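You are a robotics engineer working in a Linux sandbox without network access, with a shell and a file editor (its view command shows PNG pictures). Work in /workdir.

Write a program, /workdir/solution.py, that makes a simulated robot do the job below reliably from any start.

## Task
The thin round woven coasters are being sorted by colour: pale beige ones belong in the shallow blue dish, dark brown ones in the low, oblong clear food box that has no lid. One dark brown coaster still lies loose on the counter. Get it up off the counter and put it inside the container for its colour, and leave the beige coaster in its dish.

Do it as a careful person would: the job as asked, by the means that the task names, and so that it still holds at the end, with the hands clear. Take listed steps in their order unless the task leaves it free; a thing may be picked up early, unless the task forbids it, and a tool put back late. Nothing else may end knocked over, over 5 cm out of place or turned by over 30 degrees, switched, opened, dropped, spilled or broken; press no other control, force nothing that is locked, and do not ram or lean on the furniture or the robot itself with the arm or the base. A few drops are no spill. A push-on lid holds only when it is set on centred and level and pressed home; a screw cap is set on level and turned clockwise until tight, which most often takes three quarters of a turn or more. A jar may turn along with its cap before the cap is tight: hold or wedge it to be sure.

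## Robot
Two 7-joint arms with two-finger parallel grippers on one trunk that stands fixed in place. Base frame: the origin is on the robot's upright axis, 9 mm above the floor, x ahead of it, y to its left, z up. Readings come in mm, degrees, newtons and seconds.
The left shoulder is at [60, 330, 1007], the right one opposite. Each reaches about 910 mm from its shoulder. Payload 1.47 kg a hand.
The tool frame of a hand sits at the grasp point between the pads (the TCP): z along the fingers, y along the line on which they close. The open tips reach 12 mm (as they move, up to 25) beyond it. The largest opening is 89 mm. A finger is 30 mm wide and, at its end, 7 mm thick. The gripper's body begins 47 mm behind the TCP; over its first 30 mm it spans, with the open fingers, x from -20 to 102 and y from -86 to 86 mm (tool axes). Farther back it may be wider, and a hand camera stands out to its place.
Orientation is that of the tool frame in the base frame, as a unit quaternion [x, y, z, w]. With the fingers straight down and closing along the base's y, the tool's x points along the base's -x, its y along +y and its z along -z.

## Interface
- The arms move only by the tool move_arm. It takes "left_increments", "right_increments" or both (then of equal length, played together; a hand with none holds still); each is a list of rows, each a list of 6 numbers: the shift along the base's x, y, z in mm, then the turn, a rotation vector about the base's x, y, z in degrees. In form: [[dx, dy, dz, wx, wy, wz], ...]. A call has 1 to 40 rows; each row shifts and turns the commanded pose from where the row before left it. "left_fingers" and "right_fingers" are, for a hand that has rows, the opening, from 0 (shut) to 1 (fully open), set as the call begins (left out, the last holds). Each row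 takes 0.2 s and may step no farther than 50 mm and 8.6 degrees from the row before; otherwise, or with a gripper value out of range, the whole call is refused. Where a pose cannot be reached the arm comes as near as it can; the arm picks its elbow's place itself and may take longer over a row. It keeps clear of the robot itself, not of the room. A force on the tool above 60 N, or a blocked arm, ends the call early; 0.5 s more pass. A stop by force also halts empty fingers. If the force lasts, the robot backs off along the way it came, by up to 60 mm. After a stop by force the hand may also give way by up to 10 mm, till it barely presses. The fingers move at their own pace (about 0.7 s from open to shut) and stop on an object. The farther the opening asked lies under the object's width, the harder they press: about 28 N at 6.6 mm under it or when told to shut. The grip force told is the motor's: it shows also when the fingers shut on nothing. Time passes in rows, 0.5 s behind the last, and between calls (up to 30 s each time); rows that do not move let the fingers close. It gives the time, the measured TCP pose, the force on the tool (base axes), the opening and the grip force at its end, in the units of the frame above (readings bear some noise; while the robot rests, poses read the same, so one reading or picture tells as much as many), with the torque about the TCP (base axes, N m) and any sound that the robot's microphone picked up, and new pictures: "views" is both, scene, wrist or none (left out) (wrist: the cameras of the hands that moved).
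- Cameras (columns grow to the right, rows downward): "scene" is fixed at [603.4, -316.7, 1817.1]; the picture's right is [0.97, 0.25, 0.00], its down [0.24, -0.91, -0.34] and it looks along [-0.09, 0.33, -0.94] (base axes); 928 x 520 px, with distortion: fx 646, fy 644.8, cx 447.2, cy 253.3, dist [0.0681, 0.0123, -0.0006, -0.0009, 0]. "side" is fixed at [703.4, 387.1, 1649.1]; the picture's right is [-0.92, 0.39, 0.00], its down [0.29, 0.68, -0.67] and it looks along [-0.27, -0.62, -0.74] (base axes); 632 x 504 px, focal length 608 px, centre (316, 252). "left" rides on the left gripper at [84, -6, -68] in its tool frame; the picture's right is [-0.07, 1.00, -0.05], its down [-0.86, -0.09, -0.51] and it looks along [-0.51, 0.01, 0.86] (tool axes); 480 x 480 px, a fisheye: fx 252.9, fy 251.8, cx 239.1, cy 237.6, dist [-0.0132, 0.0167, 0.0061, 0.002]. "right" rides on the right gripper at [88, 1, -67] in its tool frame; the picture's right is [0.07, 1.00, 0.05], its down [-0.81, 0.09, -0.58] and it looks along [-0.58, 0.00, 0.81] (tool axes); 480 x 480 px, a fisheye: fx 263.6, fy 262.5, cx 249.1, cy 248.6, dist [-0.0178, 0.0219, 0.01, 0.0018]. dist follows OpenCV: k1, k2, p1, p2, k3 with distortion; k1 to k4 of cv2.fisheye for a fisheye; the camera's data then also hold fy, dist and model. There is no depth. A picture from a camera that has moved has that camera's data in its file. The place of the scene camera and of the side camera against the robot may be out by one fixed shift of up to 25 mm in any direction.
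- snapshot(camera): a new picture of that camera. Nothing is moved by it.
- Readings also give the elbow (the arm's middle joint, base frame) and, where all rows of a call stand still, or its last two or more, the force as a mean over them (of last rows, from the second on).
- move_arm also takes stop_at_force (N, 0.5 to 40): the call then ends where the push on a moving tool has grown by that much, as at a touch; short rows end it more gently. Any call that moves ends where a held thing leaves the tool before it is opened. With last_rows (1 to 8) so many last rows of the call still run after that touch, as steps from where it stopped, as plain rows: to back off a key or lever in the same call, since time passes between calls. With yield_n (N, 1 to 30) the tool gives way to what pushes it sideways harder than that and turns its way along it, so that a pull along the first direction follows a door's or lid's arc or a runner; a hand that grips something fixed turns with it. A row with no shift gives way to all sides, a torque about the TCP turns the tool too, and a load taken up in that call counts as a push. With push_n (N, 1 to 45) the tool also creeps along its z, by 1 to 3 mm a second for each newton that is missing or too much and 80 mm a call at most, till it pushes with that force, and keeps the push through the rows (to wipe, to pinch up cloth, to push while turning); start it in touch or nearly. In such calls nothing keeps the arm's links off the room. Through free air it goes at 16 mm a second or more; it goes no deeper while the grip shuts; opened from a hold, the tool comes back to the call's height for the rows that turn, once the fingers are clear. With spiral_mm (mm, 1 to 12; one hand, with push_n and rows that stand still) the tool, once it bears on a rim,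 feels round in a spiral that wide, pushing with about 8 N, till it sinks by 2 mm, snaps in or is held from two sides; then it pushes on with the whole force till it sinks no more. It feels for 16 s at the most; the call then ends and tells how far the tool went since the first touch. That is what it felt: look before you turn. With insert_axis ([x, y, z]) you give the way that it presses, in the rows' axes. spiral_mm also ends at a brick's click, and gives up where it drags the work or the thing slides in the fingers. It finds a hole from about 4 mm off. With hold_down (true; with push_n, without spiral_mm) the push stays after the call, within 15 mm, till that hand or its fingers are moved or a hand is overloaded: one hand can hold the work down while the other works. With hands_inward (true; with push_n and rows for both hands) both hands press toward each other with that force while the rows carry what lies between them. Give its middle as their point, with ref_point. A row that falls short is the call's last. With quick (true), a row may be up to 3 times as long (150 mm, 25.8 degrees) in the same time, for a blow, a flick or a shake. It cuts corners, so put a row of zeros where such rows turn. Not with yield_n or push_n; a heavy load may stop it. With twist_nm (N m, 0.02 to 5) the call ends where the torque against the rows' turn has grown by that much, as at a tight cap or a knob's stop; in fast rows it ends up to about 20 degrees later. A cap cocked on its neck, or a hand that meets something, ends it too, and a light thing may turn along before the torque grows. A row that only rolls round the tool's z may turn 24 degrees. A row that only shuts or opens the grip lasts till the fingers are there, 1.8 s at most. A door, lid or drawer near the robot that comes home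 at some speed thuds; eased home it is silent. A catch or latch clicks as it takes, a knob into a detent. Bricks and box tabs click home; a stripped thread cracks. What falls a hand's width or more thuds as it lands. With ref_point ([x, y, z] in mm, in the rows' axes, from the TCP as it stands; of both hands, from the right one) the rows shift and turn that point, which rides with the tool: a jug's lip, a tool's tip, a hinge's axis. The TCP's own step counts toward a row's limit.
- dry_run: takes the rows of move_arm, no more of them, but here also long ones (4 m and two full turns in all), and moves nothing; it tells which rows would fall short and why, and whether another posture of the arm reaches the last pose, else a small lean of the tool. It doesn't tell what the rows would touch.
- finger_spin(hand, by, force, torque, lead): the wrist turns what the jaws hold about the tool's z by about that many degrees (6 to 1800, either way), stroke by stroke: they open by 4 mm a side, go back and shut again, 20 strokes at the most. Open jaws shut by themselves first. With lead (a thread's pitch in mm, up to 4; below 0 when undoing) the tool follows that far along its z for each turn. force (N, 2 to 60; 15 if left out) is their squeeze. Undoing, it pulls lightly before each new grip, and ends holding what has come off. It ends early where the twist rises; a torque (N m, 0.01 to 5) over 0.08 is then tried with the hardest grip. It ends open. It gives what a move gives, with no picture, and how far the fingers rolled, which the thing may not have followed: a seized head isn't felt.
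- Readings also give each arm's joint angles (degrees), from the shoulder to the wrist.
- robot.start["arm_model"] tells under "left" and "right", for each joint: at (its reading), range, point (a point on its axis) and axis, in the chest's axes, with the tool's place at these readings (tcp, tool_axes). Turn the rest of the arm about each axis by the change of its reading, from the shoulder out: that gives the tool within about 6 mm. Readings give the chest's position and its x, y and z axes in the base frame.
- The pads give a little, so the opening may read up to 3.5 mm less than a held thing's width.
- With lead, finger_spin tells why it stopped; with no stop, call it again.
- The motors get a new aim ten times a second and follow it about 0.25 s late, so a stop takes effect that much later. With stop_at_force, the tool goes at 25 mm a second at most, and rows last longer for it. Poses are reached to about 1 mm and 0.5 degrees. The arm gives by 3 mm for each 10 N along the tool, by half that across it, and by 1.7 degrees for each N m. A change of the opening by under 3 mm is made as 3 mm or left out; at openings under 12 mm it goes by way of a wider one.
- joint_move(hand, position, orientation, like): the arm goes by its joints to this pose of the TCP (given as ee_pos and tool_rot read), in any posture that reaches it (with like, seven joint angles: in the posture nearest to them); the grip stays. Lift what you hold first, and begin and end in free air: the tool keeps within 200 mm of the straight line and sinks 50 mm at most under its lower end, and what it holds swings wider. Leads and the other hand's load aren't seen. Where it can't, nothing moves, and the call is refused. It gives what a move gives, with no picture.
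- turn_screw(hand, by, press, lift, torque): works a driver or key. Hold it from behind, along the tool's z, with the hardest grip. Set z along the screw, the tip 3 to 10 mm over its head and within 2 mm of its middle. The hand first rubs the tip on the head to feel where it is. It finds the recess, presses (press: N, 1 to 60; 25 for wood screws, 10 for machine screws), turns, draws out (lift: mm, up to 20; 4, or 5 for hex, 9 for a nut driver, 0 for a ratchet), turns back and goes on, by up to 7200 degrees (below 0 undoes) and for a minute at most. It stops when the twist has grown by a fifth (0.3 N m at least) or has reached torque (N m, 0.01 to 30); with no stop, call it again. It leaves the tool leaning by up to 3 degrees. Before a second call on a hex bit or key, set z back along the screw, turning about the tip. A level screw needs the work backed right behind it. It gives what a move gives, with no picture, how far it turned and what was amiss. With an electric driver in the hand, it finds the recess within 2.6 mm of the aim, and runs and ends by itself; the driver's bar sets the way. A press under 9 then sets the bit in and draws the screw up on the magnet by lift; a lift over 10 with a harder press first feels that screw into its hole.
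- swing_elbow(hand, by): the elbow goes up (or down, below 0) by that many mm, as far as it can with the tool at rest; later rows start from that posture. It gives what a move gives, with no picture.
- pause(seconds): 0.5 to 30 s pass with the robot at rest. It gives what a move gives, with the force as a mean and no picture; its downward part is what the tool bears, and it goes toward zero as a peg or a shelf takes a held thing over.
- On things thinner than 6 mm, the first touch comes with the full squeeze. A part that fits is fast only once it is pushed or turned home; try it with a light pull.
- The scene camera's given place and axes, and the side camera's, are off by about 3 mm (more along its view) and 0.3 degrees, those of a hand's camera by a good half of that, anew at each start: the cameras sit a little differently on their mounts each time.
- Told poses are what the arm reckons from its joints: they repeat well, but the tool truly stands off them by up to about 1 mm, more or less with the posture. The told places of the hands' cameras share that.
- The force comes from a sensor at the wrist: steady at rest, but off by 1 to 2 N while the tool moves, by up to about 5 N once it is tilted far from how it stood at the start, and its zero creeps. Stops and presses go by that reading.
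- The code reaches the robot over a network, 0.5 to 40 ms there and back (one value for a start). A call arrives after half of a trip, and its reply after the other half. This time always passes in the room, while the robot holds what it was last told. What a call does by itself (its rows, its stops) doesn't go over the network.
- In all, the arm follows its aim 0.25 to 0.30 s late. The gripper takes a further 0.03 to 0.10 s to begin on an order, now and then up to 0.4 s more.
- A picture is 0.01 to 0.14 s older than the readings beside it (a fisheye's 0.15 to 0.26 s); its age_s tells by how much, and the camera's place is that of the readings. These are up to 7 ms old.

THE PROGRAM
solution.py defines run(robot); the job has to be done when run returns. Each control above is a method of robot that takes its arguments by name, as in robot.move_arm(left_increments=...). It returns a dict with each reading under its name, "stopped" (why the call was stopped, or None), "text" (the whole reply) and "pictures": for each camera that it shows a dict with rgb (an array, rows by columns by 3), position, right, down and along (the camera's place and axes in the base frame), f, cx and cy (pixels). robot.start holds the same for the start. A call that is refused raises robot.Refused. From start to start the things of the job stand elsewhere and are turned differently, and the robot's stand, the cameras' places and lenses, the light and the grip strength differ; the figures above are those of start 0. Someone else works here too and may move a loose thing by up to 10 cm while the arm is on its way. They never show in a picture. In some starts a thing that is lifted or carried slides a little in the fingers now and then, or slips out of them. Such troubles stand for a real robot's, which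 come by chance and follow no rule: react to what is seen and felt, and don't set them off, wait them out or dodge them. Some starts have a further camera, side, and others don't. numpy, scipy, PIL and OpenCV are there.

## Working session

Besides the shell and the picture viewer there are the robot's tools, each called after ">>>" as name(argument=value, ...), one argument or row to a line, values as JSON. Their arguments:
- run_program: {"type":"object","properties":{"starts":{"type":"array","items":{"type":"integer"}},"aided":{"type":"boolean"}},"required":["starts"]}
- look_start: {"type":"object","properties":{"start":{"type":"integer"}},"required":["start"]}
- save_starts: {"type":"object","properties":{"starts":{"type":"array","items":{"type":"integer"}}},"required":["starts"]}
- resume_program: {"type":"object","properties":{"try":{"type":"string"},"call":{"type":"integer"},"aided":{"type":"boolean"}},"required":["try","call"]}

Start 0 reads:
time: 0.0
left_ee_pos: [315.0, 61.6, 1253.5]
left_tool_rot: [-0.001, 1.0, 0.0, 0.0]
left_ft_force: [0.0, 0.0, 0.0]
left_ft_torque: [0.0, 0.0, 0.0]
left_width: 88.9
left_finger_force: 0.1
left_joint angles: [37.6, -9.7, 7.2, 78.4, 1.3, 111.2, -134.7]
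left_elbow: [58.0, 324.0, 1304.9]
right_ee_pos: [321.4, -224.2, 1259.1]
right_tool_rot: [0.001, 1.0, -0.001, 0.0]
right_ft_force: [0.0, 0.0, 0.0]
right_ft_torque: [0.0, 0.0, 0.0]
right_width: 88.9
right_finger_force: 0.1
right_joint angles: [69.1, -29.7, -25.5, 89.9, -13.8, 116.7, -139.6]
right_elbow: [44.2, -434.9, 1285.1]
chest position: [-0.0, 0.1, 1007.0]
chest axes: [[1.0, 0.0002, 0.0], [-0.0002, 1.0, 0.0], [0.0, 0.0, 1.0]]
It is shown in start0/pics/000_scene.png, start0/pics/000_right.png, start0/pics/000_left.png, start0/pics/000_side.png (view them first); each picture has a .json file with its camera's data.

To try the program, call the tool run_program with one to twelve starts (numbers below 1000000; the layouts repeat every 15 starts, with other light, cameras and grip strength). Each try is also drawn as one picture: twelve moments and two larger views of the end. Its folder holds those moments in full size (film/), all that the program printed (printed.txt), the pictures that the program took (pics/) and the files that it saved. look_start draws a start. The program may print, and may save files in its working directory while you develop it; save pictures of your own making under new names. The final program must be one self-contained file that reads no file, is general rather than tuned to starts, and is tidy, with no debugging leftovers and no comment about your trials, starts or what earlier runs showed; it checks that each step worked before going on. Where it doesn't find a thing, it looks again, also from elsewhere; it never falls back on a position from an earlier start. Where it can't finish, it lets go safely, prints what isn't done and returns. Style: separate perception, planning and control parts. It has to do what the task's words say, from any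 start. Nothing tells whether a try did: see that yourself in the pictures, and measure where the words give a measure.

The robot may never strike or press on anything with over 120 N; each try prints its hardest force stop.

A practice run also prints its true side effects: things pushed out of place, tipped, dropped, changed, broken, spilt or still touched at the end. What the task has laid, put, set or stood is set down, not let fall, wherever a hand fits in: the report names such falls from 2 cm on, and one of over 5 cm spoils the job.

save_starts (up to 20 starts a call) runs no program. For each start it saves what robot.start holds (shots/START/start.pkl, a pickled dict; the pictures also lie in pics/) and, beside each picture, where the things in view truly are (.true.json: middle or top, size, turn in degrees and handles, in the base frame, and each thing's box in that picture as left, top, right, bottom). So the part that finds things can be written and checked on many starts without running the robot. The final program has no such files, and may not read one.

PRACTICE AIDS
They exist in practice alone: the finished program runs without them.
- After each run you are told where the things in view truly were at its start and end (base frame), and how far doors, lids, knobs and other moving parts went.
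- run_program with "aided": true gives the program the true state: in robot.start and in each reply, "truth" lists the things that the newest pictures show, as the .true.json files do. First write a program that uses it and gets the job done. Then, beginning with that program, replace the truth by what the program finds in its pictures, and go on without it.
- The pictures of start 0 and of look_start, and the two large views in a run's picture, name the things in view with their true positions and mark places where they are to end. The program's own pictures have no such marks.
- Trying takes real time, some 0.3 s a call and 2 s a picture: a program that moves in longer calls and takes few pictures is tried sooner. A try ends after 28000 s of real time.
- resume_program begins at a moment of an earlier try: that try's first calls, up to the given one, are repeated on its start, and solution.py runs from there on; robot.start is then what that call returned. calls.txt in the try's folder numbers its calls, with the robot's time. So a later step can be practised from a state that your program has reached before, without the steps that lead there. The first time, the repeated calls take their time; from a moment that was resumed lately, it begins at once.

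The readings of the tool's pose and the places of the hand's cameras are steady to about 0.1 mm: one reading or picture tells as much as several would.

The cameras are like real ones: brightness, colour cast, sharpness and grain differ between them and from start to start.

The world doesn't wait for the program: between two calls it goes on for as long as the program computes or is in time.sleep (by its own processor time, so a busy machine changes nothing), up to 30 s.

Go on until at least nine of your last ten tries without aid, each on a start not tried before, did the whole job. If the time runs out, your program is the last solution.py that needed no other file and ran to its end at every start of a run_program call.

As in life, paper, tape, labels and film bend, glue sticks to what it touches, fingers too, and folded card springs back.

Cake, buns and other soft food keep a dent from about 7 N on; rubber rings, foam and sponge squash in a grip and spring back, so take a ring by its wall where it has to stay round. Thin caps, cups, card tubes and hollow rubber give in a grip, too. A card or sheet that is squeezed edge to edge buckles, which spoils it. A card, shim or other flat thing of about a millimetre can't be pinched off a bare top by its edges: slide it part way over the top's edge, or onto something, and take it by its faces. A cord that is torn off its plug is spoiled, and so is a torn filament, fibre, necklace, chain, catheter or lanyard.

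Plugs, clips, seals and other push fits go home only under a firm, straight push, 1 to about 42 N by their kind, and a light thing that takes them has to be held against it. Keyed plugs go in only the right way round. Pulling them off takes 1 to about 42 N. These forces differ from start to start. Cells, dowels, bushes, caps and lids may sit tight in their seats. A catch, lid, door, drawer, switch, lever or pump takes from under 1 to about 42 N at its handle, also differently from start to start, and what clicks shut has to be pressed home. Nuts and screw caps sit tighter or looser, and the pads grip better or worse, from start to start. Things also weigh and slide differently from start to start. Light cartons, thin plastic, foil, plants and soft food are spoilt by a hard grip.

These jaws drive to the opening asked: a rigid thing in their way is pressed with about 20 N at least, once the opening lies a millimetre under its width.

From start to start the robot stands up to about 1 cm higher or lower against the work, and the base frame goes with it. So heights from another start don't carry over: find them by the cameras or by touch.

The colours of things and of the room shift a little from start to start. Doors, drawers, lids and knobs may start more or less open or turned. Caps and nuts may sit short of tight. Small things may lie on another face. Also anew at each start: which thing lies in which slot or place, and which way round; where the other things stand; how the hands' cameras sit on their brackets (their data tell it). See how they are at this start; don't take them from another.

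```bash
cd /workdir; ls -laR . | head -50; for f in start0/pics/*.json; do echo $f; cat $f; echo; done; nproc; python3 -c "import cv2, scipy, numpy, sys; print(cv2.__version__, scipy.__version__, numpy.__version__, sys.version)"
```

```text
.:
total 16
drwxr-xr-x  4 agent agent 4096 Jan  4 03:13 .
drwxr-xr-x 22 root  root  4096 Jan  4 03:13 ..
drwxr-xr-x  2 agent agent 4096 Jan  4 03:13 pics
drwxr-xr-x  3 agent agent 4096 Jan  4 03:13 start0

./pics:
total 8
drwxr-xr-x 2 agent agent 4096 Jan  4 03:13 .
drwxr-xr-x 4 agent agent 4096 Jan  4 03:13 ..

./start0:
total 12
drwxr-xr-x 3 agent agent 4096 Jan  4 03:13 .
drwxr-xr-x 4 agent agent 4096 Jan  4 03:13 ..
drwxr-xr-x 2 agent agent 4096 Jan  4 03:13 pics

./start0/pics:
total 1644
drwxr-xr-x 2 agent agent   4096 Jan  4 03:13 .
drwxr-xr-x 3 agent agent   4096 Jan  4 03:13 ..
-rw-r--r-- 1 agent agent    270 Jan  1  1970 000_left.json
-rw-r--r-- 1 agent agent 347996 Jan  1  1970 000_left.png
-rw-r--r-- 1 agent agent    271 Jan  1  1970 000_right.json
-rw-r--r-- 1 agent agent 311039 Jan  1  1970 000_right.png
-rw-r--r-- 1 agent agent    275 Jan  1  1970 000_scene.json
-rw-r--r-- 1 agent agent 559965 Jan  1  1970 000_scene.png
-rw-r--r-- 1 agent agent    195 Jan  1  1970 000_side.json
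-rw-r--r-- 1 agent agent 435682 Jan  1  1970 000_side.png
start0/pics/000_left.json
{"position": [230.4, 55.6, 1321.3], "right": [0.0651, 0.9964, 0.0536], "down": [0.8589, -0.0833, 0.5052], "along": [0.5079, 0.0132, -0.8613], "f": 252.9, "cx": 239.1, "cy": 237.6, "fy": 251.8, "dist": [-0.0132, 0.0167, 0.0061, 0.002], "model": "fisheye", "age_s": 0.179}
start0/pics/000_right.json
{"position": [233.4, -222.6, 1326.5], "right": [-0.0677, 0.9963, -0.0532], "down": [0.8122, 0.086, 0.5769], "along": [0.5794, -0.0042, -0.815], "f": 263.6, "cx": 249.1, "cy": 248.6, "fy": 262.5, "dist": [-0.0178, 0.0219, 0.01, 0.0018], "model": "fisheye", "age_s": 0.194}
start0/pics/000_scene.json
{"position": [603.4, -316.7, 1817.1], "right": [0.9675, 0.2529, 0.0], "down": [0.2378, -0.9099, -0.3398], "along": [-0.0859, 0.3288, -0.9405], "f": 646.0, "cx": 447.2, "cy": 253.3, "fy": 644.8, "dist": [0.0681, 0.0123, -0.0006, -0.0009, 0], "model": "radial", "age_s": 0.067}
start0/pics/000_side.json
{"position": [703.4, 387.1, 1649.1], "right": [-0.9191, 0.3941, 0.0], "down": [0.2908, 0.6782, -0.6749], "along": [-0.266, -0.6203, -0.7379], "f": 607.6, "cx": 316.0, "cy": 252.0, "age_s": 0.107}
2
4.12.0 1.16.1 2.3.5 3.13.15 (main, Aug  5 2026, 12:25:43) [GCC 15.3.0]
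```

View /workdir/start0/pics/000_scene.png

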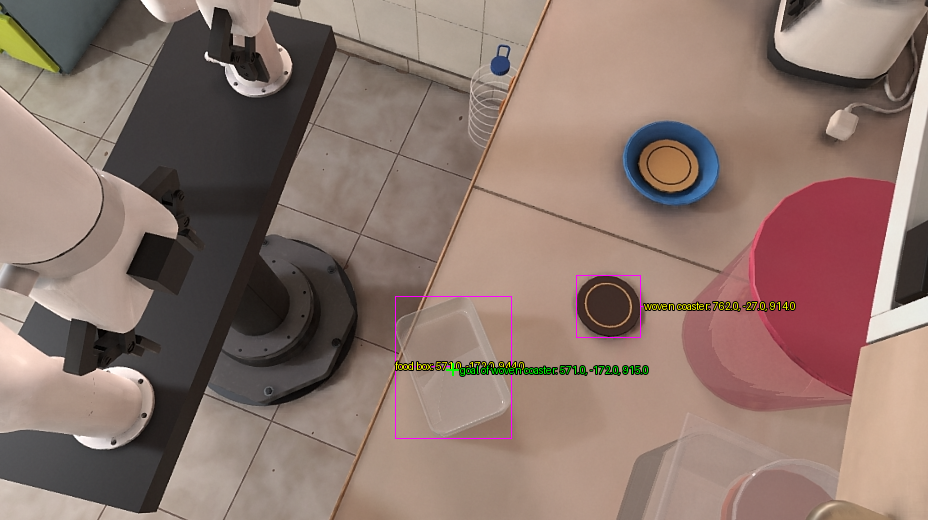

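View /workdir/start0/pics/000_right.png

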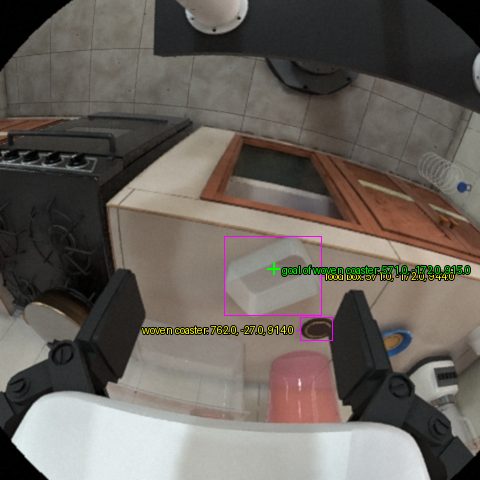

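View /workdir/start0/pics/000_left.png

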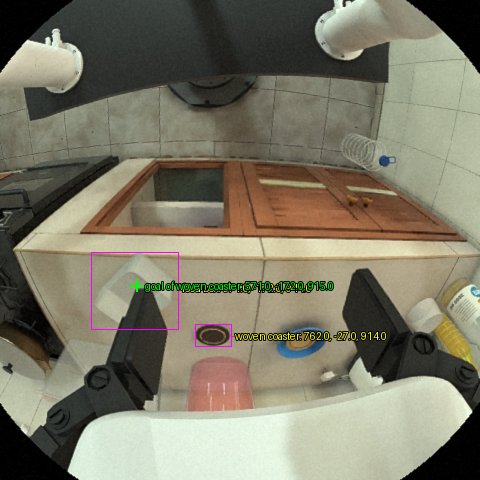

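View /workdir/start0/pics/000_side.png

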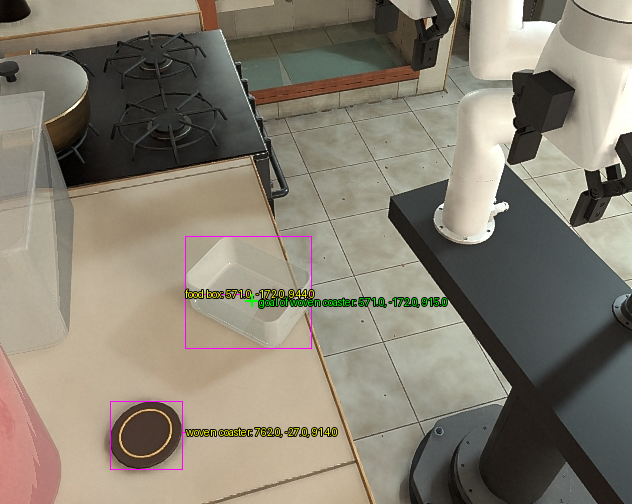

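>>> save_starts(
  starts=[0,1,2,3,4,5,6,7,8,9,10,11,12,13,14,15,16,17,18,19],
)

```text
shots/0: start.pkl, pics/000_scene.true.json, pics/000_right.true.json, pics/000_left.true.json, pics/000_side.true.json
shots/1: start.pkl, pics/000_scene.true.json, pics/000_right.true.json, pics/000_left.true.json, pics/000_side.true.json
shots/2: start.pkl, pics/000_scene.true.json, pics/000_right.true.json, pics/000_left.true.json, pics/000_side.true.json
shots/3: start.pkl, pics/000_scene.true.json, pics/000_right.true.json, pics/000_left.true.json, pics/000_side.true.json
shots/4: start.pkl, pics/000_scene.true.json, pics/000_right.true.json, pics/000_left.true.json, pics/000_side.true.json
shots/5: start.pkl, pics/000_scene.true.json, pics/000_right.true.json, pics/000_left.true.json, pics/000_side.true.json
shots/6: start.pkl, pics/000_scene.true.json, pics/000_right.true.json, pics/000_left.true.json, pics/000_side.true.json
shots/7: start.pkl, pics/000_scene.true.json, pics/000_right.true.json, pics/000_left.true.json, pics/000_side.true.json
shots/8: start.pkl, pics/000_scene.true.json, pics/000_right.true.json, pics/000_left.true.json, pics/000_side.true.json
shots/9: start.pkl, pics/000_scene.true.json, pics/000_right.true.json, pics/000_left.true.json, pics/000_side.true.json
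shots/10: start.pkl, pics/000_scene.true.json, pics/000_right.true.json, pics/000_left.true.json, pics/000_side.true.json
shots/11: start.pkl, pics/000_scene.true.json, pics/000_right.true.json, pics/000_left.true.json, pics/000_side.true.json
shots/12: start.pkl, pics/000_scene.true.json, pics/000_right.true.json, pics/000_left.true.json, pics/000_side.true.json
shots/13: start.pkl, pics/000_scene.true.json, pics/000_right.true.json, pics/000_left.true.json, pics/000_side.true.json
shots/14: start.pkl, pics/000_scene.true.json, pics/000_right.true.json, pics/000_left.true.json, pics/000_side.true.json
shots/15: start.pkl, pics/000_scene.true.json, pics/000_right.true.json, pics/000_left.true.json, pics/000_side.true.json
shots/16: start.pkl, pics/000_scene.true.json, pics/000_right.true.json, pics/000_left.true.json, pics/000_side.true.json
shots/17: start.pkl, pics/000_scene.true.json, pics/000_right.true.json, pics/000_left.true.json, pics/000_side.true.json
shots/18: start.pkl, pics/000_scene.true.json, pics/000_right.true.json, pics/000_left.true.json, pics/000_side.true.json
shots/19: start.pkl, pics/000_scene.true.json, pics/000_right.true.json, pics/000_left.true.json, pics/000_side.true.json
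```

```bash
cd /workdir; ls shots/0 shots/0/pics; cat shots/0/pics/000_scene.true.json; echo; python3 -c "
import pickle, json
s=pickle.load(open('shots/0/start.pkl','rb'))
for k,v in s.items():
    if k=='pictures':
        for c,p in v.items(): print(c,{a:(b if a!='rgb' else b.shape) for a,b in p.items()})
    else: print(k,':',v)
for i in range(20):
    print(i, open(f'shots/{i}/pics/000_scene.true.json').read())
"
```

```text
shots/0:
pics
start.pkl

shots/0/pics:
000_left.json
000_left.png
000_left.true.json
000_right.json
000_right.png
000_right.true.json
000_scene.json
000_scene.png
000_scene.true.json
000_side.json
000_side.png
000_side.true.json
{"time_s": 0.0, "things": [{"name": "woven coaster", "centre": [762.0, -27.0, 914.0], "size": [90.0, 90.0, 6.0], "yaw": -79.0, "tilt": 0, "foot_top_z": [911.0, 917.0], "box": [576, 275, 640, 337]}, {"name": "foodbox", "top": [571.0, -172.0, 915.0], "size": [154.0, 104.0], "yaw": 126.0}, {"name": "food box", "centre": [571.0, -172.0, 944.0], "size": [160.0, 110.0, 65.0], "yaw": 126.0, "tilt": 0, "foot_top_z": [911.0, 976.0], "box": [395, 296, 511, 438]}]}
stopped : None
text : time: 0.0
left_ee_pos: [315.0, 61.6, 1253.5]
left_tool_rot: [-0.001, 1.0, 0.0, 0.0]
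left_ft_force: [0.0, 0.0, 0.0]
left_ft_torque: [0.0, 0.0, 0.0]
left_width: 88.9
left_finger_force: 0.1
left_joint angles: [37.6, -9.7, 7.2, 78.4, 1.3, 111.2, -134.7]
left_elbow: [58.0, 324.0, 1304.9]
right_ee_pos: [321.4, -224.2, 1259.1]
right_tool_rot: [0.001, 1.0, -0.001, 0.0]
right_ft_force: [0.0, 0.0, 0.0]
right_ft_torque: [0.0, 0.0, 0.0]
right_width: 88.9
right_finger_force: 0.1
right_joint angles: [69.1, -29.7, -25.5, 89.9, -13.8, 116.7, -139.6]
right_elbow: [44.2, -434.9, 1285.1]
chest position: [-0.0, 0.1, 1007.0]
chest axes: [[1.0, 0.0002, 0.0], [-0.0002, 1.0, 0.0], [0.0, 0.0, 1.0]]
time : 0.0
left_ee_pos : [315.0, 61.6, 1253.5]
left_tool_rot : [-0.001, 1.0, 0.0, 0.0]
left_ft_force : [0.0, 0.0, 0.0]
left_ft_torque : [0.0, 0.0, 0.0]
left_width : 88.9
left_finger_force : 0.1
left_joint angles : [37.6, -9.7, 7.2, 78.4, 1.3, 111.2, -134.7]
left_elbow : [58.0, 324.0, 1304.9]
right_ee_pos : [321.4, -224.2, 1259.1]
right_tool_rot : [0.001, 1.0, -0.001, 0.0]
right_ft_force : [0.0, 0.0, 0.0]
right_ft_torque : [0.0, 0.0, 0.0]
right_width : 88.9
right_finger_force : 0.1
right_joint angles : [69.1, -29.7, -25.5, 89.9, -13.8, 116.7, -139.6]
right_elbow : [44.2, -434.9, 1285.1]
chest position : [-0.0, 0.1, 1007.0]
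chest axes : [[1.0, 0.0002, 0.0], [-0.0002, 1.0, 0.0], [0.0, 0.0, 1.0]]
scene {'position': array([ 603.4, -316.7, 1817.1]), 'right': array([0.9675, 0.2529, 0.    ]), 'down': array([ 0.2378, -0.9099, -0.3398]), 'along': array([-0.0859,  0.3288, -0.9405]), 'f': 646.0, 'cx': 447.2, 'cy': 253.3, 'fy': 644.8, 'dist': array([ 0.0681,  0.0123, -0.0006, -0.0009,  0.    ]), 'model': 'radial', 'age_s': 0.067, 'rgb': (520, 928, 3)}
right {'position': array([ 233.4, -222.6, 1326.5]), 'right': array([-0.0677,  0.9963, -0.0532]), 'down': array([0.8122, 0.086 , 0.5769]), 'along': array([ 0.5794, -0.0042, -0.815 ]), 'f': 263.6, 'cx': 249.1, 'cy': 248.6, 'fy': 262.5, 'dist': array([-0.0178,  0.0219,  0.01  ,  0.0018]), 'model': 'fisheye', 'age_s': 0.194, 'rgb': (480, 480, 3)}
left {'position': array([ 230.4,   55.6, 1321.3]), 'right': array([0.0651, 0.9964, 0.0536]), 'down': array([ 0.8589, -0.0833,  0.5052]), 'along': array([ 0.5079,  0.0132, -0.8613]), 'f': 252.9, 'cx': 239.1, 'cy': 237.6, 'fy': 251.8, 'dist': array([-0.0132,  0.0167,  0.0061,  0.002 ]), 'model': 'fisheye', 'age_s': 0.179, 'rgb': (480, 480, 3)}
side {'position': array([ 703.4,  387.1, 1649.1]), 'right': array([-0.9191,  0.3941,  0.    ]), 'down': array([ 0.2908,  0.6782, -0.6749]), 'along': array([-0.266 , -0.6203, -0.7379]), 'f': 607.6, 'cx': 316.0, 'cy': 252.0, 'age_s': 0.107, 'rgb': (504, 632, 3)}
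arm_model : {'left': {'at': [37.62, -9.68, 7.23, 78.45, 1.31, 111.18, -134.68], 'range': [[-175.0, 175.0], [-116.0, 118.0], [-175.0, 175.0], [-3.0, 181.0], [-175.0, 175.0], [-95.0, 178.0], [-175.0, 175.0]], 'point': [[60.0, 330.0, 0.0], [60.0, 330.0, 0.0], [21.0, 360.1, 288.8], [57.6, 323.5, 297.6], [261.7, 115.4, 493.4], [261.7, 115.4, 493.4], [315.2, 61.5, 396.4]], 'axis': [[0.0, 0.0, -1.0], [0.6104, 0.7921, 0.0], [0.1332, -0.1026, -0.9858], [0.7038, 0.7101, 0.0211], [-0.657, 0.6619, -0.3609], [0.7097, 0.7045, -0.0001], [0.0004, -0.0003, 1.0]], 'slides': [False, False, False, False, False, False, False], 'tcp': [315.1, 61.5, 246.6], 'tool_axes': [[-1.0, -0.0019, 0.0004], [-0.0018, 1.0, 0.0003], [-0.0004, 0.0003, -1.0]]}, 'right': {'at': [69.07, -29.7, -25.45, 89.92, -13.83, 116.72, -139.58], 'range': [[-175.0, 175.0], [-116.0, 118.0], [-175.0, 175.0], [-3.0, 181.0], [-175.0, 175.0], [-95.0, 178.0], [-175.0, 175.0]], 'point': [[60.0, -330.0, 0.0], [60.0, -330.0, 0.0], [8.1, -465.6, 254.5], [43.9, -435.2, 278.0], [263.5, -273.0, 498.9], [263.5, -273.0, 498.9], [321.4, -224.0, 401.8]], 'axis': [[0.0, 0.0, 1.0], [-0.934, 0.3572, 0.0], [-0.177, -0.4628, 0.8686], [-0.71, 0.6712, 0.2129], [0.6813, 0.5784, 0.4486], [-0.6469, 0.7626, -0.0008], [-0.0003, -0.0013, -1.0]], 'slides': [False, False, False, False, False, False, False], 'tcp': [321.4, -224.2, 252.0], 'tool_axes': [[-1.0, 0.002, 0.0003], [0.002, 1.0, -0.0013], [-0.0003, -0.0013, -1.0]]}}
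0 {"time_s": 0.0, "things": [{"name": "woven coaster", "centre": [762.0, -27.0, 914.0], "size": [90.0, 90.0, 6.0], "yaw": -79.0, "tilt": 0, "foot_top_z": [911.0, 917.0], "box": [576, 275, 640, 337]}, {"name": "foodbox", "top": [571.0, -172.0, 915.0], "size": [154.0, 104.0], "yaw": 126.0}, {"name": "food box", "centre": [571.0, -172.0, 944.0], "size": [160.0, 110.0, 65.0], "yaw": 126.0, "tilt": 0, "foot_top_z": [911.0, 976.0], "box": [395, 296, 511, 438]}]}
1 {"time_s": 0.0, "things": [{"name": "woven coaster", "centre": [600.0, 250.0, 932.0], "size": [90.0, 90.0, 6.0], "yaw": 128.0, "tilt": 0, "foot_top_z": [929.0, 935.0], "box": [426, 187, 493, 252]}, {"name": "foodbox", "top": [668.0, 96.0, 933.0], "size": [154.0, 104.0], "yaw": -173.0}, {"name": "food box", "centre": [668.0, 96.0, 961.0], "size": [160.0, 110.0, 65.0], "yaw": -173.0, "tilt": 0, "foot_top_z": [929.0, 994.0], "box": [499, 209, 649, 354]}]}
2 {"time_s": 0.0, "things": [{"name": "woven coaster", "centre": [682.0, 147.0, 928.0], "size": [90.0, 90.0, 6.0], "yaw": 30.0, "tilt": 0, "foot_top_z": [925.0, 931.0], "box": [535, 241, 586, 292]}, {"name": "foodbox", "top": [762.0, -87.0, 929.0], "size": [154.0, 104.0], "yaw": -116.0}]}
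3 {"time_s": 0.0, "things": [{"name": "woven coaster", "centre": [597.0, 258.0, 918.0], "size": [90.0, 90.0, 6.0], "yaw": -171.0, "tilt": 0, "foot_top_z": [915.0, 921.0], "box": [485, 433, 551, 502]}, {"name": "foodbox", "top": [648.0, -18.0, 919.0], "size": [154.0, 104.0], "yaw": -106.0}]}
4 {"time_s": 0.0, "things": [{"name": "woven coaster", "centre": [680.0, 101.0, 932.0], "size": [90.0, 90.0, 6.0], "yaw": 69.0, "tilt": 0, "foot_top_z": [929.0, 935.0], "box": [512, 217, 575, 278]}, {"name": "foodbox", "top": [750.0, -74.0, 933.0], "size": [154.0, 104.0], "yaw": -37.0}]}
5 {"time_s": 0.0, "things": [{"name": "woven coaster", "centre": [607.0, 144.0, 925.0], "size": [90.0, 90.0, 6.0], "yaw": -92.0, "tilt": 0, "foot_top_z": [922.0, 928.0], "box": [304, 243, 374, 310]}, {"name": "foodbox", "top": [596.0, -119.0, 926.0], "size": [154.0, 104.0], "yaw": -4.0}, {"name": "food box", "centre": [596.0, -119.0, 955.0], "size": [160.0, 110.0, 65.0], "yaw": -4.0, "tilt": 0, "foot_top_z": [922.0, 987.0], "box": [479, 139, 594, 284]}, {"name": "woven coaster", "centre": [708.0, 385.0, 936.0], "size": [90.0, 90.0, 6.0], "yaw": -90.0, "tilt": 0, "foot_top_z": [933.0, 939.0], "box": [98, 228, 171, 297]}, {"name": "shallow dish", "centre": [708.0, 385.0, 937.0], "size": [136.0, 129.0, 30.0], "yaw": -90.0, "tilt": 0, "foot_top_z": [922.0, 952.0], "box": [72, 207, 187, 314]}]}
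6 {"time_s": 0.0, "things": [{"name": "woven coaster", "centre": [653.0, 214.0, 924.0], "size": [90.0, 90.0, 6.0], "yaw": -168.0, "tilt": 0, "foot_top_z": [921.0, 927.0], "box": [546, 320, 607, 380]}, {"name": "foodbox", "top": [706.0, 35.0, 925.0], "size": [154.0, 104.0], "yaw": -52.0}, {"name": "food box", "centre": [706.0, 35.0, 953.0], "size": [160.0, 110.0, 65.0], "yaw": -52.0, "tilt": 0, "foot_top_z": [921.0, 986.0], "box": [408, 354, 533, 489]}]}
7 {"time_s": 0.0, "things": [{"name": "woven coaster", "centre": [623.0, 135.0, 921.0], "size": [90.0, 90.0, 6.0], "yaw": 84.0, "tilt": 0, "foot_top_z": [918.0, 924.0], "box": [380, 435, 456, 514]}, {"name": "foodbox", "top": [612.0, -32.0, 922.0], "size": [154.0, 104.0], "yaw": 59.0}, {"name": "food box", "centre": [612.0, -32.0, 951.0], "size": [160.0, 110.0, 65.0], "yaw": 59.0, "tilt": 0, "foot_top_z": [918.0, 983.0], "box": [301, 276, 399, 418]}]}
8 {"time_s": 0.0, "things": [{"name": "woven coaster", "centre": [642.0, 152.0, 919.0], "size": [90.0, 90.0, 6.0], "yaw": -29.0, "tilt": 0, "foot_top_z": [916.0, 922.0], "box": [404, 349, 461, 408]}, {"name": "foodbox", "top": [693.0, -129.0, 920.0], "size": [154.0, 104.0], "yaw": -59.0}, {"name": "clothes brush", "centre": [370.0, 962.0, 981.0], "size": [310.0, 60.0, 46.0], "yaw": -14.0, "tilt": 0, "foot_top_z": [958.0, 1004.0]}, {"name": "food box", "centre": [693.0, -129.0, 948.0], "size": [160.0, 110.0, 65.0], "yaw": -59.0, "tilt": 0, "foot_top_z": [916.0, 981.0], "box": [314, 151, 426, 267]}]}
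9 {"time_s": 0.0, "things": [{"name": "woven coaster", "centre": [779.0, 96.0, 932.0], "size": [90.0, 90.0, 6.0], "yaw": -124.0, "tilt": 0, "foot_top_z": [929.0, 935.0], "box": [491, 411, 555, 478]}, {"name": "foodbox", "top": [641.0, -143.0, 933.0], "size": [154.0, 104.0], "yaw": -150.0}, {"name": "food box", "centre": [641.0, -143.0, 962.0], "size": [160.0, 110.0, 65.0], "yaw": -150.0, "tilt": 0, "foot_top_z": [929.0, 994.0], "box": [313, 254, 425, 384]}]}
10 {"time_s": 0.0, "things": [{"name": "woven coaster", "centre": [811.0, 138.0, 922.0], "size": [90.0, 90.0, 6.0], "yaw": -75.0, "tilt": 0, "foot_top_z": [919.0, 925.0], "box": [390, 394, 445, 451]}, {"name": "foodbox", "top": [692.0, -116.0, 923.0], "size": [154.0, 104.0], "yaw": 76.0}, {"name": "food box", "centre": [692.0, -116.0, 951.0], "size": [160.0, 110.0, 65.0], "yaw": 76.0, "tilt": 0, "foot_top_z": [919.0, 984.0], "box": [334, 198, 429, 309]}]}
11 {"time_s": 0.0, "things": [{"name": "woven coaster", "centre": [679.0, 104.0, 931.0], "size": [90.0, 90.0, 6.0], "yaw": -176.0, "tilt": 0, "foot_top_z": [928.0, 934.0], "box": [507, 380, 576, 450]}, {"name": "foodbox", "top": [711.0, -35.0, 932.0], "size": [154.0, 104.0], "yaw": -180.0}, {"name": "food box", "centre": [711.0, -35.0, 960.0], "size": [160.0, 110.0, 65.0], "yaw": -180.0, "tilt": 0, "foot_top_z": [928.0, 993.0], "box": [373, 344, 486, 490]}]}
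12 {"time_s": 0.0, "things": [{"name": "woven coaster", "centre": [625.0, 212.0, 932.0], "size": [90.0, 90.0, 6.0], "yaw": -180.0, "tilt": 0, "foot_top_z": [929.0, 935.0], "box": [524, 238, 576, 287]}, {"name": "foodbox", "top": [624.0, -13.0, 933.0], "size": [154.0, 104.0], "yaw": -150.0}, {"name": "food box", "centre": [624.0, -13.0, 961.0], "size": [160.0, 110.0, 65.0], "yaw": -150.0, "tilt": 0, "foot_top_z": [929.0, 994.0], "box": [432, 322, 534, 402]}]}
13 {"time_s": 0.0, "things": [{"name": "woven coaster", "centre": [604.0, 152.0, 926.0], "size": [90.0, 90.0, 6.0], "yaw": -122.0, "tilt": 0, "foot_top_z": [923.0, 929.0], "box": [331, 324, 407, 400]}, {"name": "foodbox", "top": [623.0, -4.0, 927.0], "size": [154.0, 104.0], "yaw": 5.0}, {"name": "food box", "centre": [623.0, -4.0, 955.0], "size": [160.0, 110.0, 65.0], "yaw": 5.0, "tilt": 0, "foot_top_z": [923.0, 988.0], "box": [272, 170, 420, 285]}]}
14 {"time_s": 0.0, "things": [{"name": "woven coaster", "centre": [641.0, 94.0, 931.0], "size": [90.0, 90.0, 6.0], "yaw": 95.0, "tilt": 0, "foot_top_z": [928.0, 934.0], "box": [529, 352, 596, 420]}, {"name": "foodbox", "top": [729.0, -178.0, 932.0], "size": [154.0, 104.0], "yaw": 30.0}]}
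15 {"time_s": 0.0, "things": [{"name": "woven coaster", "centre": [762.0, -27.0, 914.0], "size": [90.0, 90.0, 6.0], "yaw": -79.0, "tilt": 0, "foot_top_z": [911.0, 917.0], "box": [289, 316, 348, 372]}, {"name": "foodbox", "top": [571.0, -172.0, 915.0], "size": [154.0, 104.0], "yaw": 126.0}, {"name": "food box", "centre": [571.0, -172.0, 944.0], "size": [160.0, 110.0, 65.0], "yaw": 126.0, "tilt": 0, "foot_top_z": [911.0, 976.0], "box": [391, 192, 499, 312]}, {"name": "clothes brush", "centre": [350.0, 909.0, 976.0], "size": [310.0, 60.0, 46.0], "yaw": -16.0, "tilt": 0, "foot_top_z": [953.0, 999.0]}, {"name": "cooking oil bottle", "centre": [751.0, 762.0, 1077.0], "size": [132.0, 126.0, 332.0], "yaw": -75.0, "tilt": 0, "foot_top_z": [911.0, 1243.0]}]}
16 {"time_s": 0.0, "things": [{"name": "woven coaster", "centre": [600.0, 250.0, 932.0], "size": [90.0, 90.0, 6.0], "yaw": 128.0, "tilt": 0, "foot_top_z": [929.0, 935.0], "box": [531, 282, 591, 341]}, {"name": "foodbox", "top": [668.0, 96.0, 933.0], "size": [154.0, 104.0], "yaw": -173.0}, {"name": "food box", "centre": [668.0, 96.0, 961.0], "size": [160.0, 110.0, 65.0], "yaw": -173.0, "tilt": 0, "foot_top_z": [929.0, 994.0], "box": [426, 325, 549, 464]}]}
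17 {"time_s": 0.0, "things": [{"name": "woven coaster", "centre": [682.0, 147.0, 928.0], "size": [90.0, 90.0, 6.0], "yaw": 30.0, "tilt": 0, "foot_top_z": [925.0, 931.0], "box": [375, 393, 438, 457]}, {"name": "foodbox", "top": [762.0, -87.0, 929.0], "size": [154.0, 104.0], "yaw": -116.0}]}
18 {"time_s": 0.0, "things": [{"name": "woven coaster", "centre": [597.0, 258.0, 918.0], "size": [90.0, 90.0, 6.0], "yaw": -171.0, "tilt": 0, "foot_top_z": [915.0, 921.0], "box": [367, 394, 437, 466]}, {"name": "foodbox", "top": [648.0, -18.0, 919.0], "size": [154.0, 104.0], "yaw": -106.0}, {"name": "food box", "centre": [648.0, -18.0, 947.0], "size": [160.0, 110.0, 65.0], "yaw": -106.0, "tilt": 0, "foot_top_z": [915.0, 980.0], "box": [264, 158, 366, 292]}, {"name": "woven coaster", "centre": [627.0, 397.0, 928.0], "size": [90.0, 90.0, 6.0], "yaw": -88.0, "tilt": 0, "foot_top_z": [925.0, 931.0], "box": [367, 510, 436, 538]}, {"name": "shallow dish", "centre": [627.0, 397.0, 930.0], "size": [136.0, 129.0, 30.0], "yaw": -88.0, "tilt": 0, "foot_top_z": [915.0, 944.0], "box": [345, 491, 457, 538]}]}
19 {"time_s": 0.0, "things": [{"name": "woven coaster", "centre": [680.0, 101.0, 932.0], "size": [90.0, 90.0, 6.0], "yaw": 69.0, "tilt": 0, "foot_top_z": [929.0, 935.0], "box": [340, 328, 413, 401]}, {"name": "foodbox", "top": [750.0, -74.0, 933.0], "size": [154.0, 104.0], "yaw": -37.0}]}
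```

```bash
cd /workdir; mkdir -p dev; cat > dev/mont.py <<'E'
import pickle,sys,cv2,numpy as np
def mont(ims,cols,size):
    out=[]
    for lab,im in ims:
        h,w=im.shape[:2]; s=min(size[0]/w,size[1]/h)
        im=cv2.resize(im,(int(w*s),int(h*s)),interpolation=cv2.INTER_AREA if s<1 else cv2.INTER_CUBIC)
        c=np.zeros((size[1],size[0],3),np.uint8); c[:im.shape[0],:im.shape[1]]=im
        cv2.putText(c,str(lab),(5,20),0,0.7,(0,255,0),2); out.append(c)
    while len(out)%cols: out.append(np.zeros_like(out[0]))
    return np.vstack([np.hstack(out[i:i+cols]) for i in range(0,len(out),cols)])
if __name__=='__main__':
    S=[pickle.load(open(f'shots/{i}/start.pkl','rb')) for i in range(20)]
    for i,s in enumerate(S):
        print(i,list(s['pictures']),s['left_ee_pos'],s['right_ee_pos'],s['left_tool_rot'],s['right_tool_rot'],s['chest position'], s['pictures']['scene']['position'],s['pictures']['scene']['rgb'].shape, s['pictures']['scene']['f'])
    for k in range(2):
        cv2.imwrite(f'dev/scene{k}.png',mont([(i,S[i]['pictures']['scene']['rgb'][...,::-1]) for i in range(k*10,k*10+10)],3,(640,360)))
E
python3 dev/mont.py
```

```text
0 ['scene', 'right', 'left', 'side'] [315.0, 61.6, 1253.5] [321.4, -224.2, 1259.1] [-0.001, 1.0, 0.0, 0.0] [0.001, 1.0, -0.001, 0.0] [-0.0, 0.1, 1007.0] [ 603.4 -316.7 1817.1] (520, 928, 3) 646.0
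1 ['scene', 'right', 'left', 'side'] [312.5, 235.2, 1178.3] [382.8, -81.2, 1187.5] [0.0, 1.0, 0.0, -0.001] [0.0, 1.0, 0.0, 0.0] [-0.0, 0.1, 1007.1] [ 435.6  -11.1 1806.9] (520, 928, 3) 685.8
2 ['scene', 'right', 'left', 'side'] [347.8, 180.9, 1194.0] [366.7, -137.2, 1174.8] [0.001, 1.0, 0.0, 0.001] [0.0, 1.0, 0.0, 0.0] [0.2, -0.0, 1007.2] [ 710.1  -96.4 1877. ] (520, 928, 3) 546.8
3 ['scene', 'right', 'left', 'side'] [313.6, 234.4, 1246.2] [314.4, -62.0, 1263.1] [-0.001, 1.0, -0.001, 0.0] [0.0, 1.0, -0.001, 0.0] [0.1, -0.2, 1007.0] [ 605.3  138.9 1856.8] (520, 928, 3) 649.7
4 ['scene', 'right', 'left', 'side'] [359.8, 153.5, 1209.1] [350.1, -176.9, 1196.2] [0.0, 1.0, -0.001, -0.001] [0.001, 1.0, 0.0, 0.002] [-0.1, -0.0, 1006.9] [ 637.9 -118.  1870.8] (520, 928, 3) 644.6
5 ['scene', 'right', 'left', 'side'] [414.7, 205.9, 1165.7] [360.3, -153.5, 1249.9] [0.0, 1.0, 0.0, 0.0] [0.001, 1.0, 0.0, 0.0] [0.1, 0.2, 1006.7] [ 309.7   60.7 1808.1] (520, 928, 3) 699.6
6 ['scene', 'right', 'left', 'side'] [328.0, 213.7, 1206.4] [374.8, -114.0, 1186.6] [-0.001, 1.0, 0.0, 0.0] [0.0, 1.0, 0.0, 0.0] [-0.1, -0.1, 1007.0] [ 640.4   25.2 1844.3] (520, 928, 3) 606.9
7 ['scene', 'right', 'left', 'side'] [350.9, 174.2, 1215.4] [371.4, -124.4, 1245.3] [0.001, 1.0, 0.001, -0.001] [0.001, 1.0, 0.001, 0.001] [0.1, -0.0, 1006.9] [ 670.8  262.6 1758.1] (520, 928, 3) 680.5
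8 ['scene', 'right', 'left', 'side'] [348.6, 607.9, 1170.7] [358.6, -157.9, 1178.4] [0.0, 1.0, 0.0, 0.0] [0.0, 1.0, 0.0, 0.0] [0.0, -0.1, 1007.0] [ 602.3  248.  2022.2] (520, 928, 3) 685.8
9 ['scene', 'right', 'left', 'side'] [362.7, 146.6, 1191.2] [350.8, -172.4, 1171.2] [0.0, 1.0, 0.001, 0.0] [-0.001, 1.0, 0.0, -0.001] [-0.0, 0.0, 1007.2] [ 714.2    8.8 1831.9] (520, 928, 3) 606.5
10 ['scene', 'right', 'left', 'side'] [353.4, 168.1, 1226.6] [362.5, -148.5, 1232.6] [0.0, 1.0, 0.0, 0.0] [0.0, 1.0, 0.0, 0.0] [-0.1, -0.1, 1006.9] [ 675.3   61.4 1846.5] (520, 928, 3) 532.2
11 ['scene', 'right', 'left', 'side'] [365.8, 140.2, 1173.9] [366.3, -138.9, 1237.3] [0.0, 1.0, 0.0, 0.0] [0.001, 1.0, -0.001, -0.001] [-0.0, -0.1, 1007.2] [ 636.2    4.4 1840.2] (520, 928, 3) 671.3
12 ['scene', 'right', 'left', 'side'] [349.6, 176.7, 1245.0] [317.1, -46.1, 1184.4] [0.0, 1.0, 0.0, 0.0] [0.001, 1.0, 0.0, 0.0] [-0.1, 0.0, 1006.9] [ 724.5 -293.6 2120. ] (520, 928, 3) 720.8
13 ['scene', 'right', 'left', 'side'] [349.3, 176.9, 1248.9] [383.5, -79.2, 1200.8] [0.0, 1.0, 0.001, 0.0] [0.0, 1.0, 0.0, 0.0] [-0.0, -0.2, 1007.1] [ 506.4  193.1 1797.8] (520, 928, 3) 713.6
14 ['scene', 'right', 'left', 'side'] [363.5, 145.4, 1241.4] [350.3, -175.6, 1223.3] [0.001, 1.0, 0.0, 0.0] [0.0, 1.0, 0.0, 0.0] [0.1, -0.1, 1007.2] [ 647.   -22.  1897.5] (520, 928, 3) 699.6
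15 ['scene', 'right', 'left', 'side'] [389.7, 557.7, 1132.6] [351.1, -173.2, 1191.9] [-0.001, 1.0, 0.0, -0.001] [0.0, 1.0, 0.0, 0.0] [-0.1, 0.2, 1007.0] [ 540.4  256.9 1978.8] (520, 928, 3) 699.6
16 ['scene', 'right', 'left', 'side'] [323.7, 221.2, 1225.8] [319.8, -20.7, 1175.2] [-0.001, 1.0, 0.0, 0.0] [0.0, 1.0, 0.0, 0.0] [-0.1, 0.1, 1007.1] [ 724.7   47.5 1807. ] (520, 928, 3) 589.8
17 ['scene', 'right', 'left', 'side'] [266.7, 538.4, 1264.1] [364.3, -144.5, 1212.6] [0.001, 1.0, 0.0, 0.0] [0.001, 1.0, 0.0, 0.0] [0.1, -0.0, 1007.0] [ 724.5  255.1 2005.7] (520, 928, 3) 720.8
18 ['scene', 'right', 'left', 'side'] [312.2, 236.7, 1157.4] [388.7, -50.5, 1210.1] [-0.001, 1.0, 0.0, -0.002] [0.002, 1.0, 0.001, 0.001] [0.1, -0.2, 1007.1] [ 530.3  178.4 1856. ] (520, 928, 3) 706.6
19 ['scene', 'right', 'left', 'side'] [350.9, 173.0, 1216.0] [361.0, -151.6, 1180.4] [0.0, 1.0, 0.0, 0.0] [0.0, 1.0, 0.0, 0.0] [-0.1, -0.1, 1007.1] [ 605.2  290.2 1828.9] (520, 928, 3) 728.0
```

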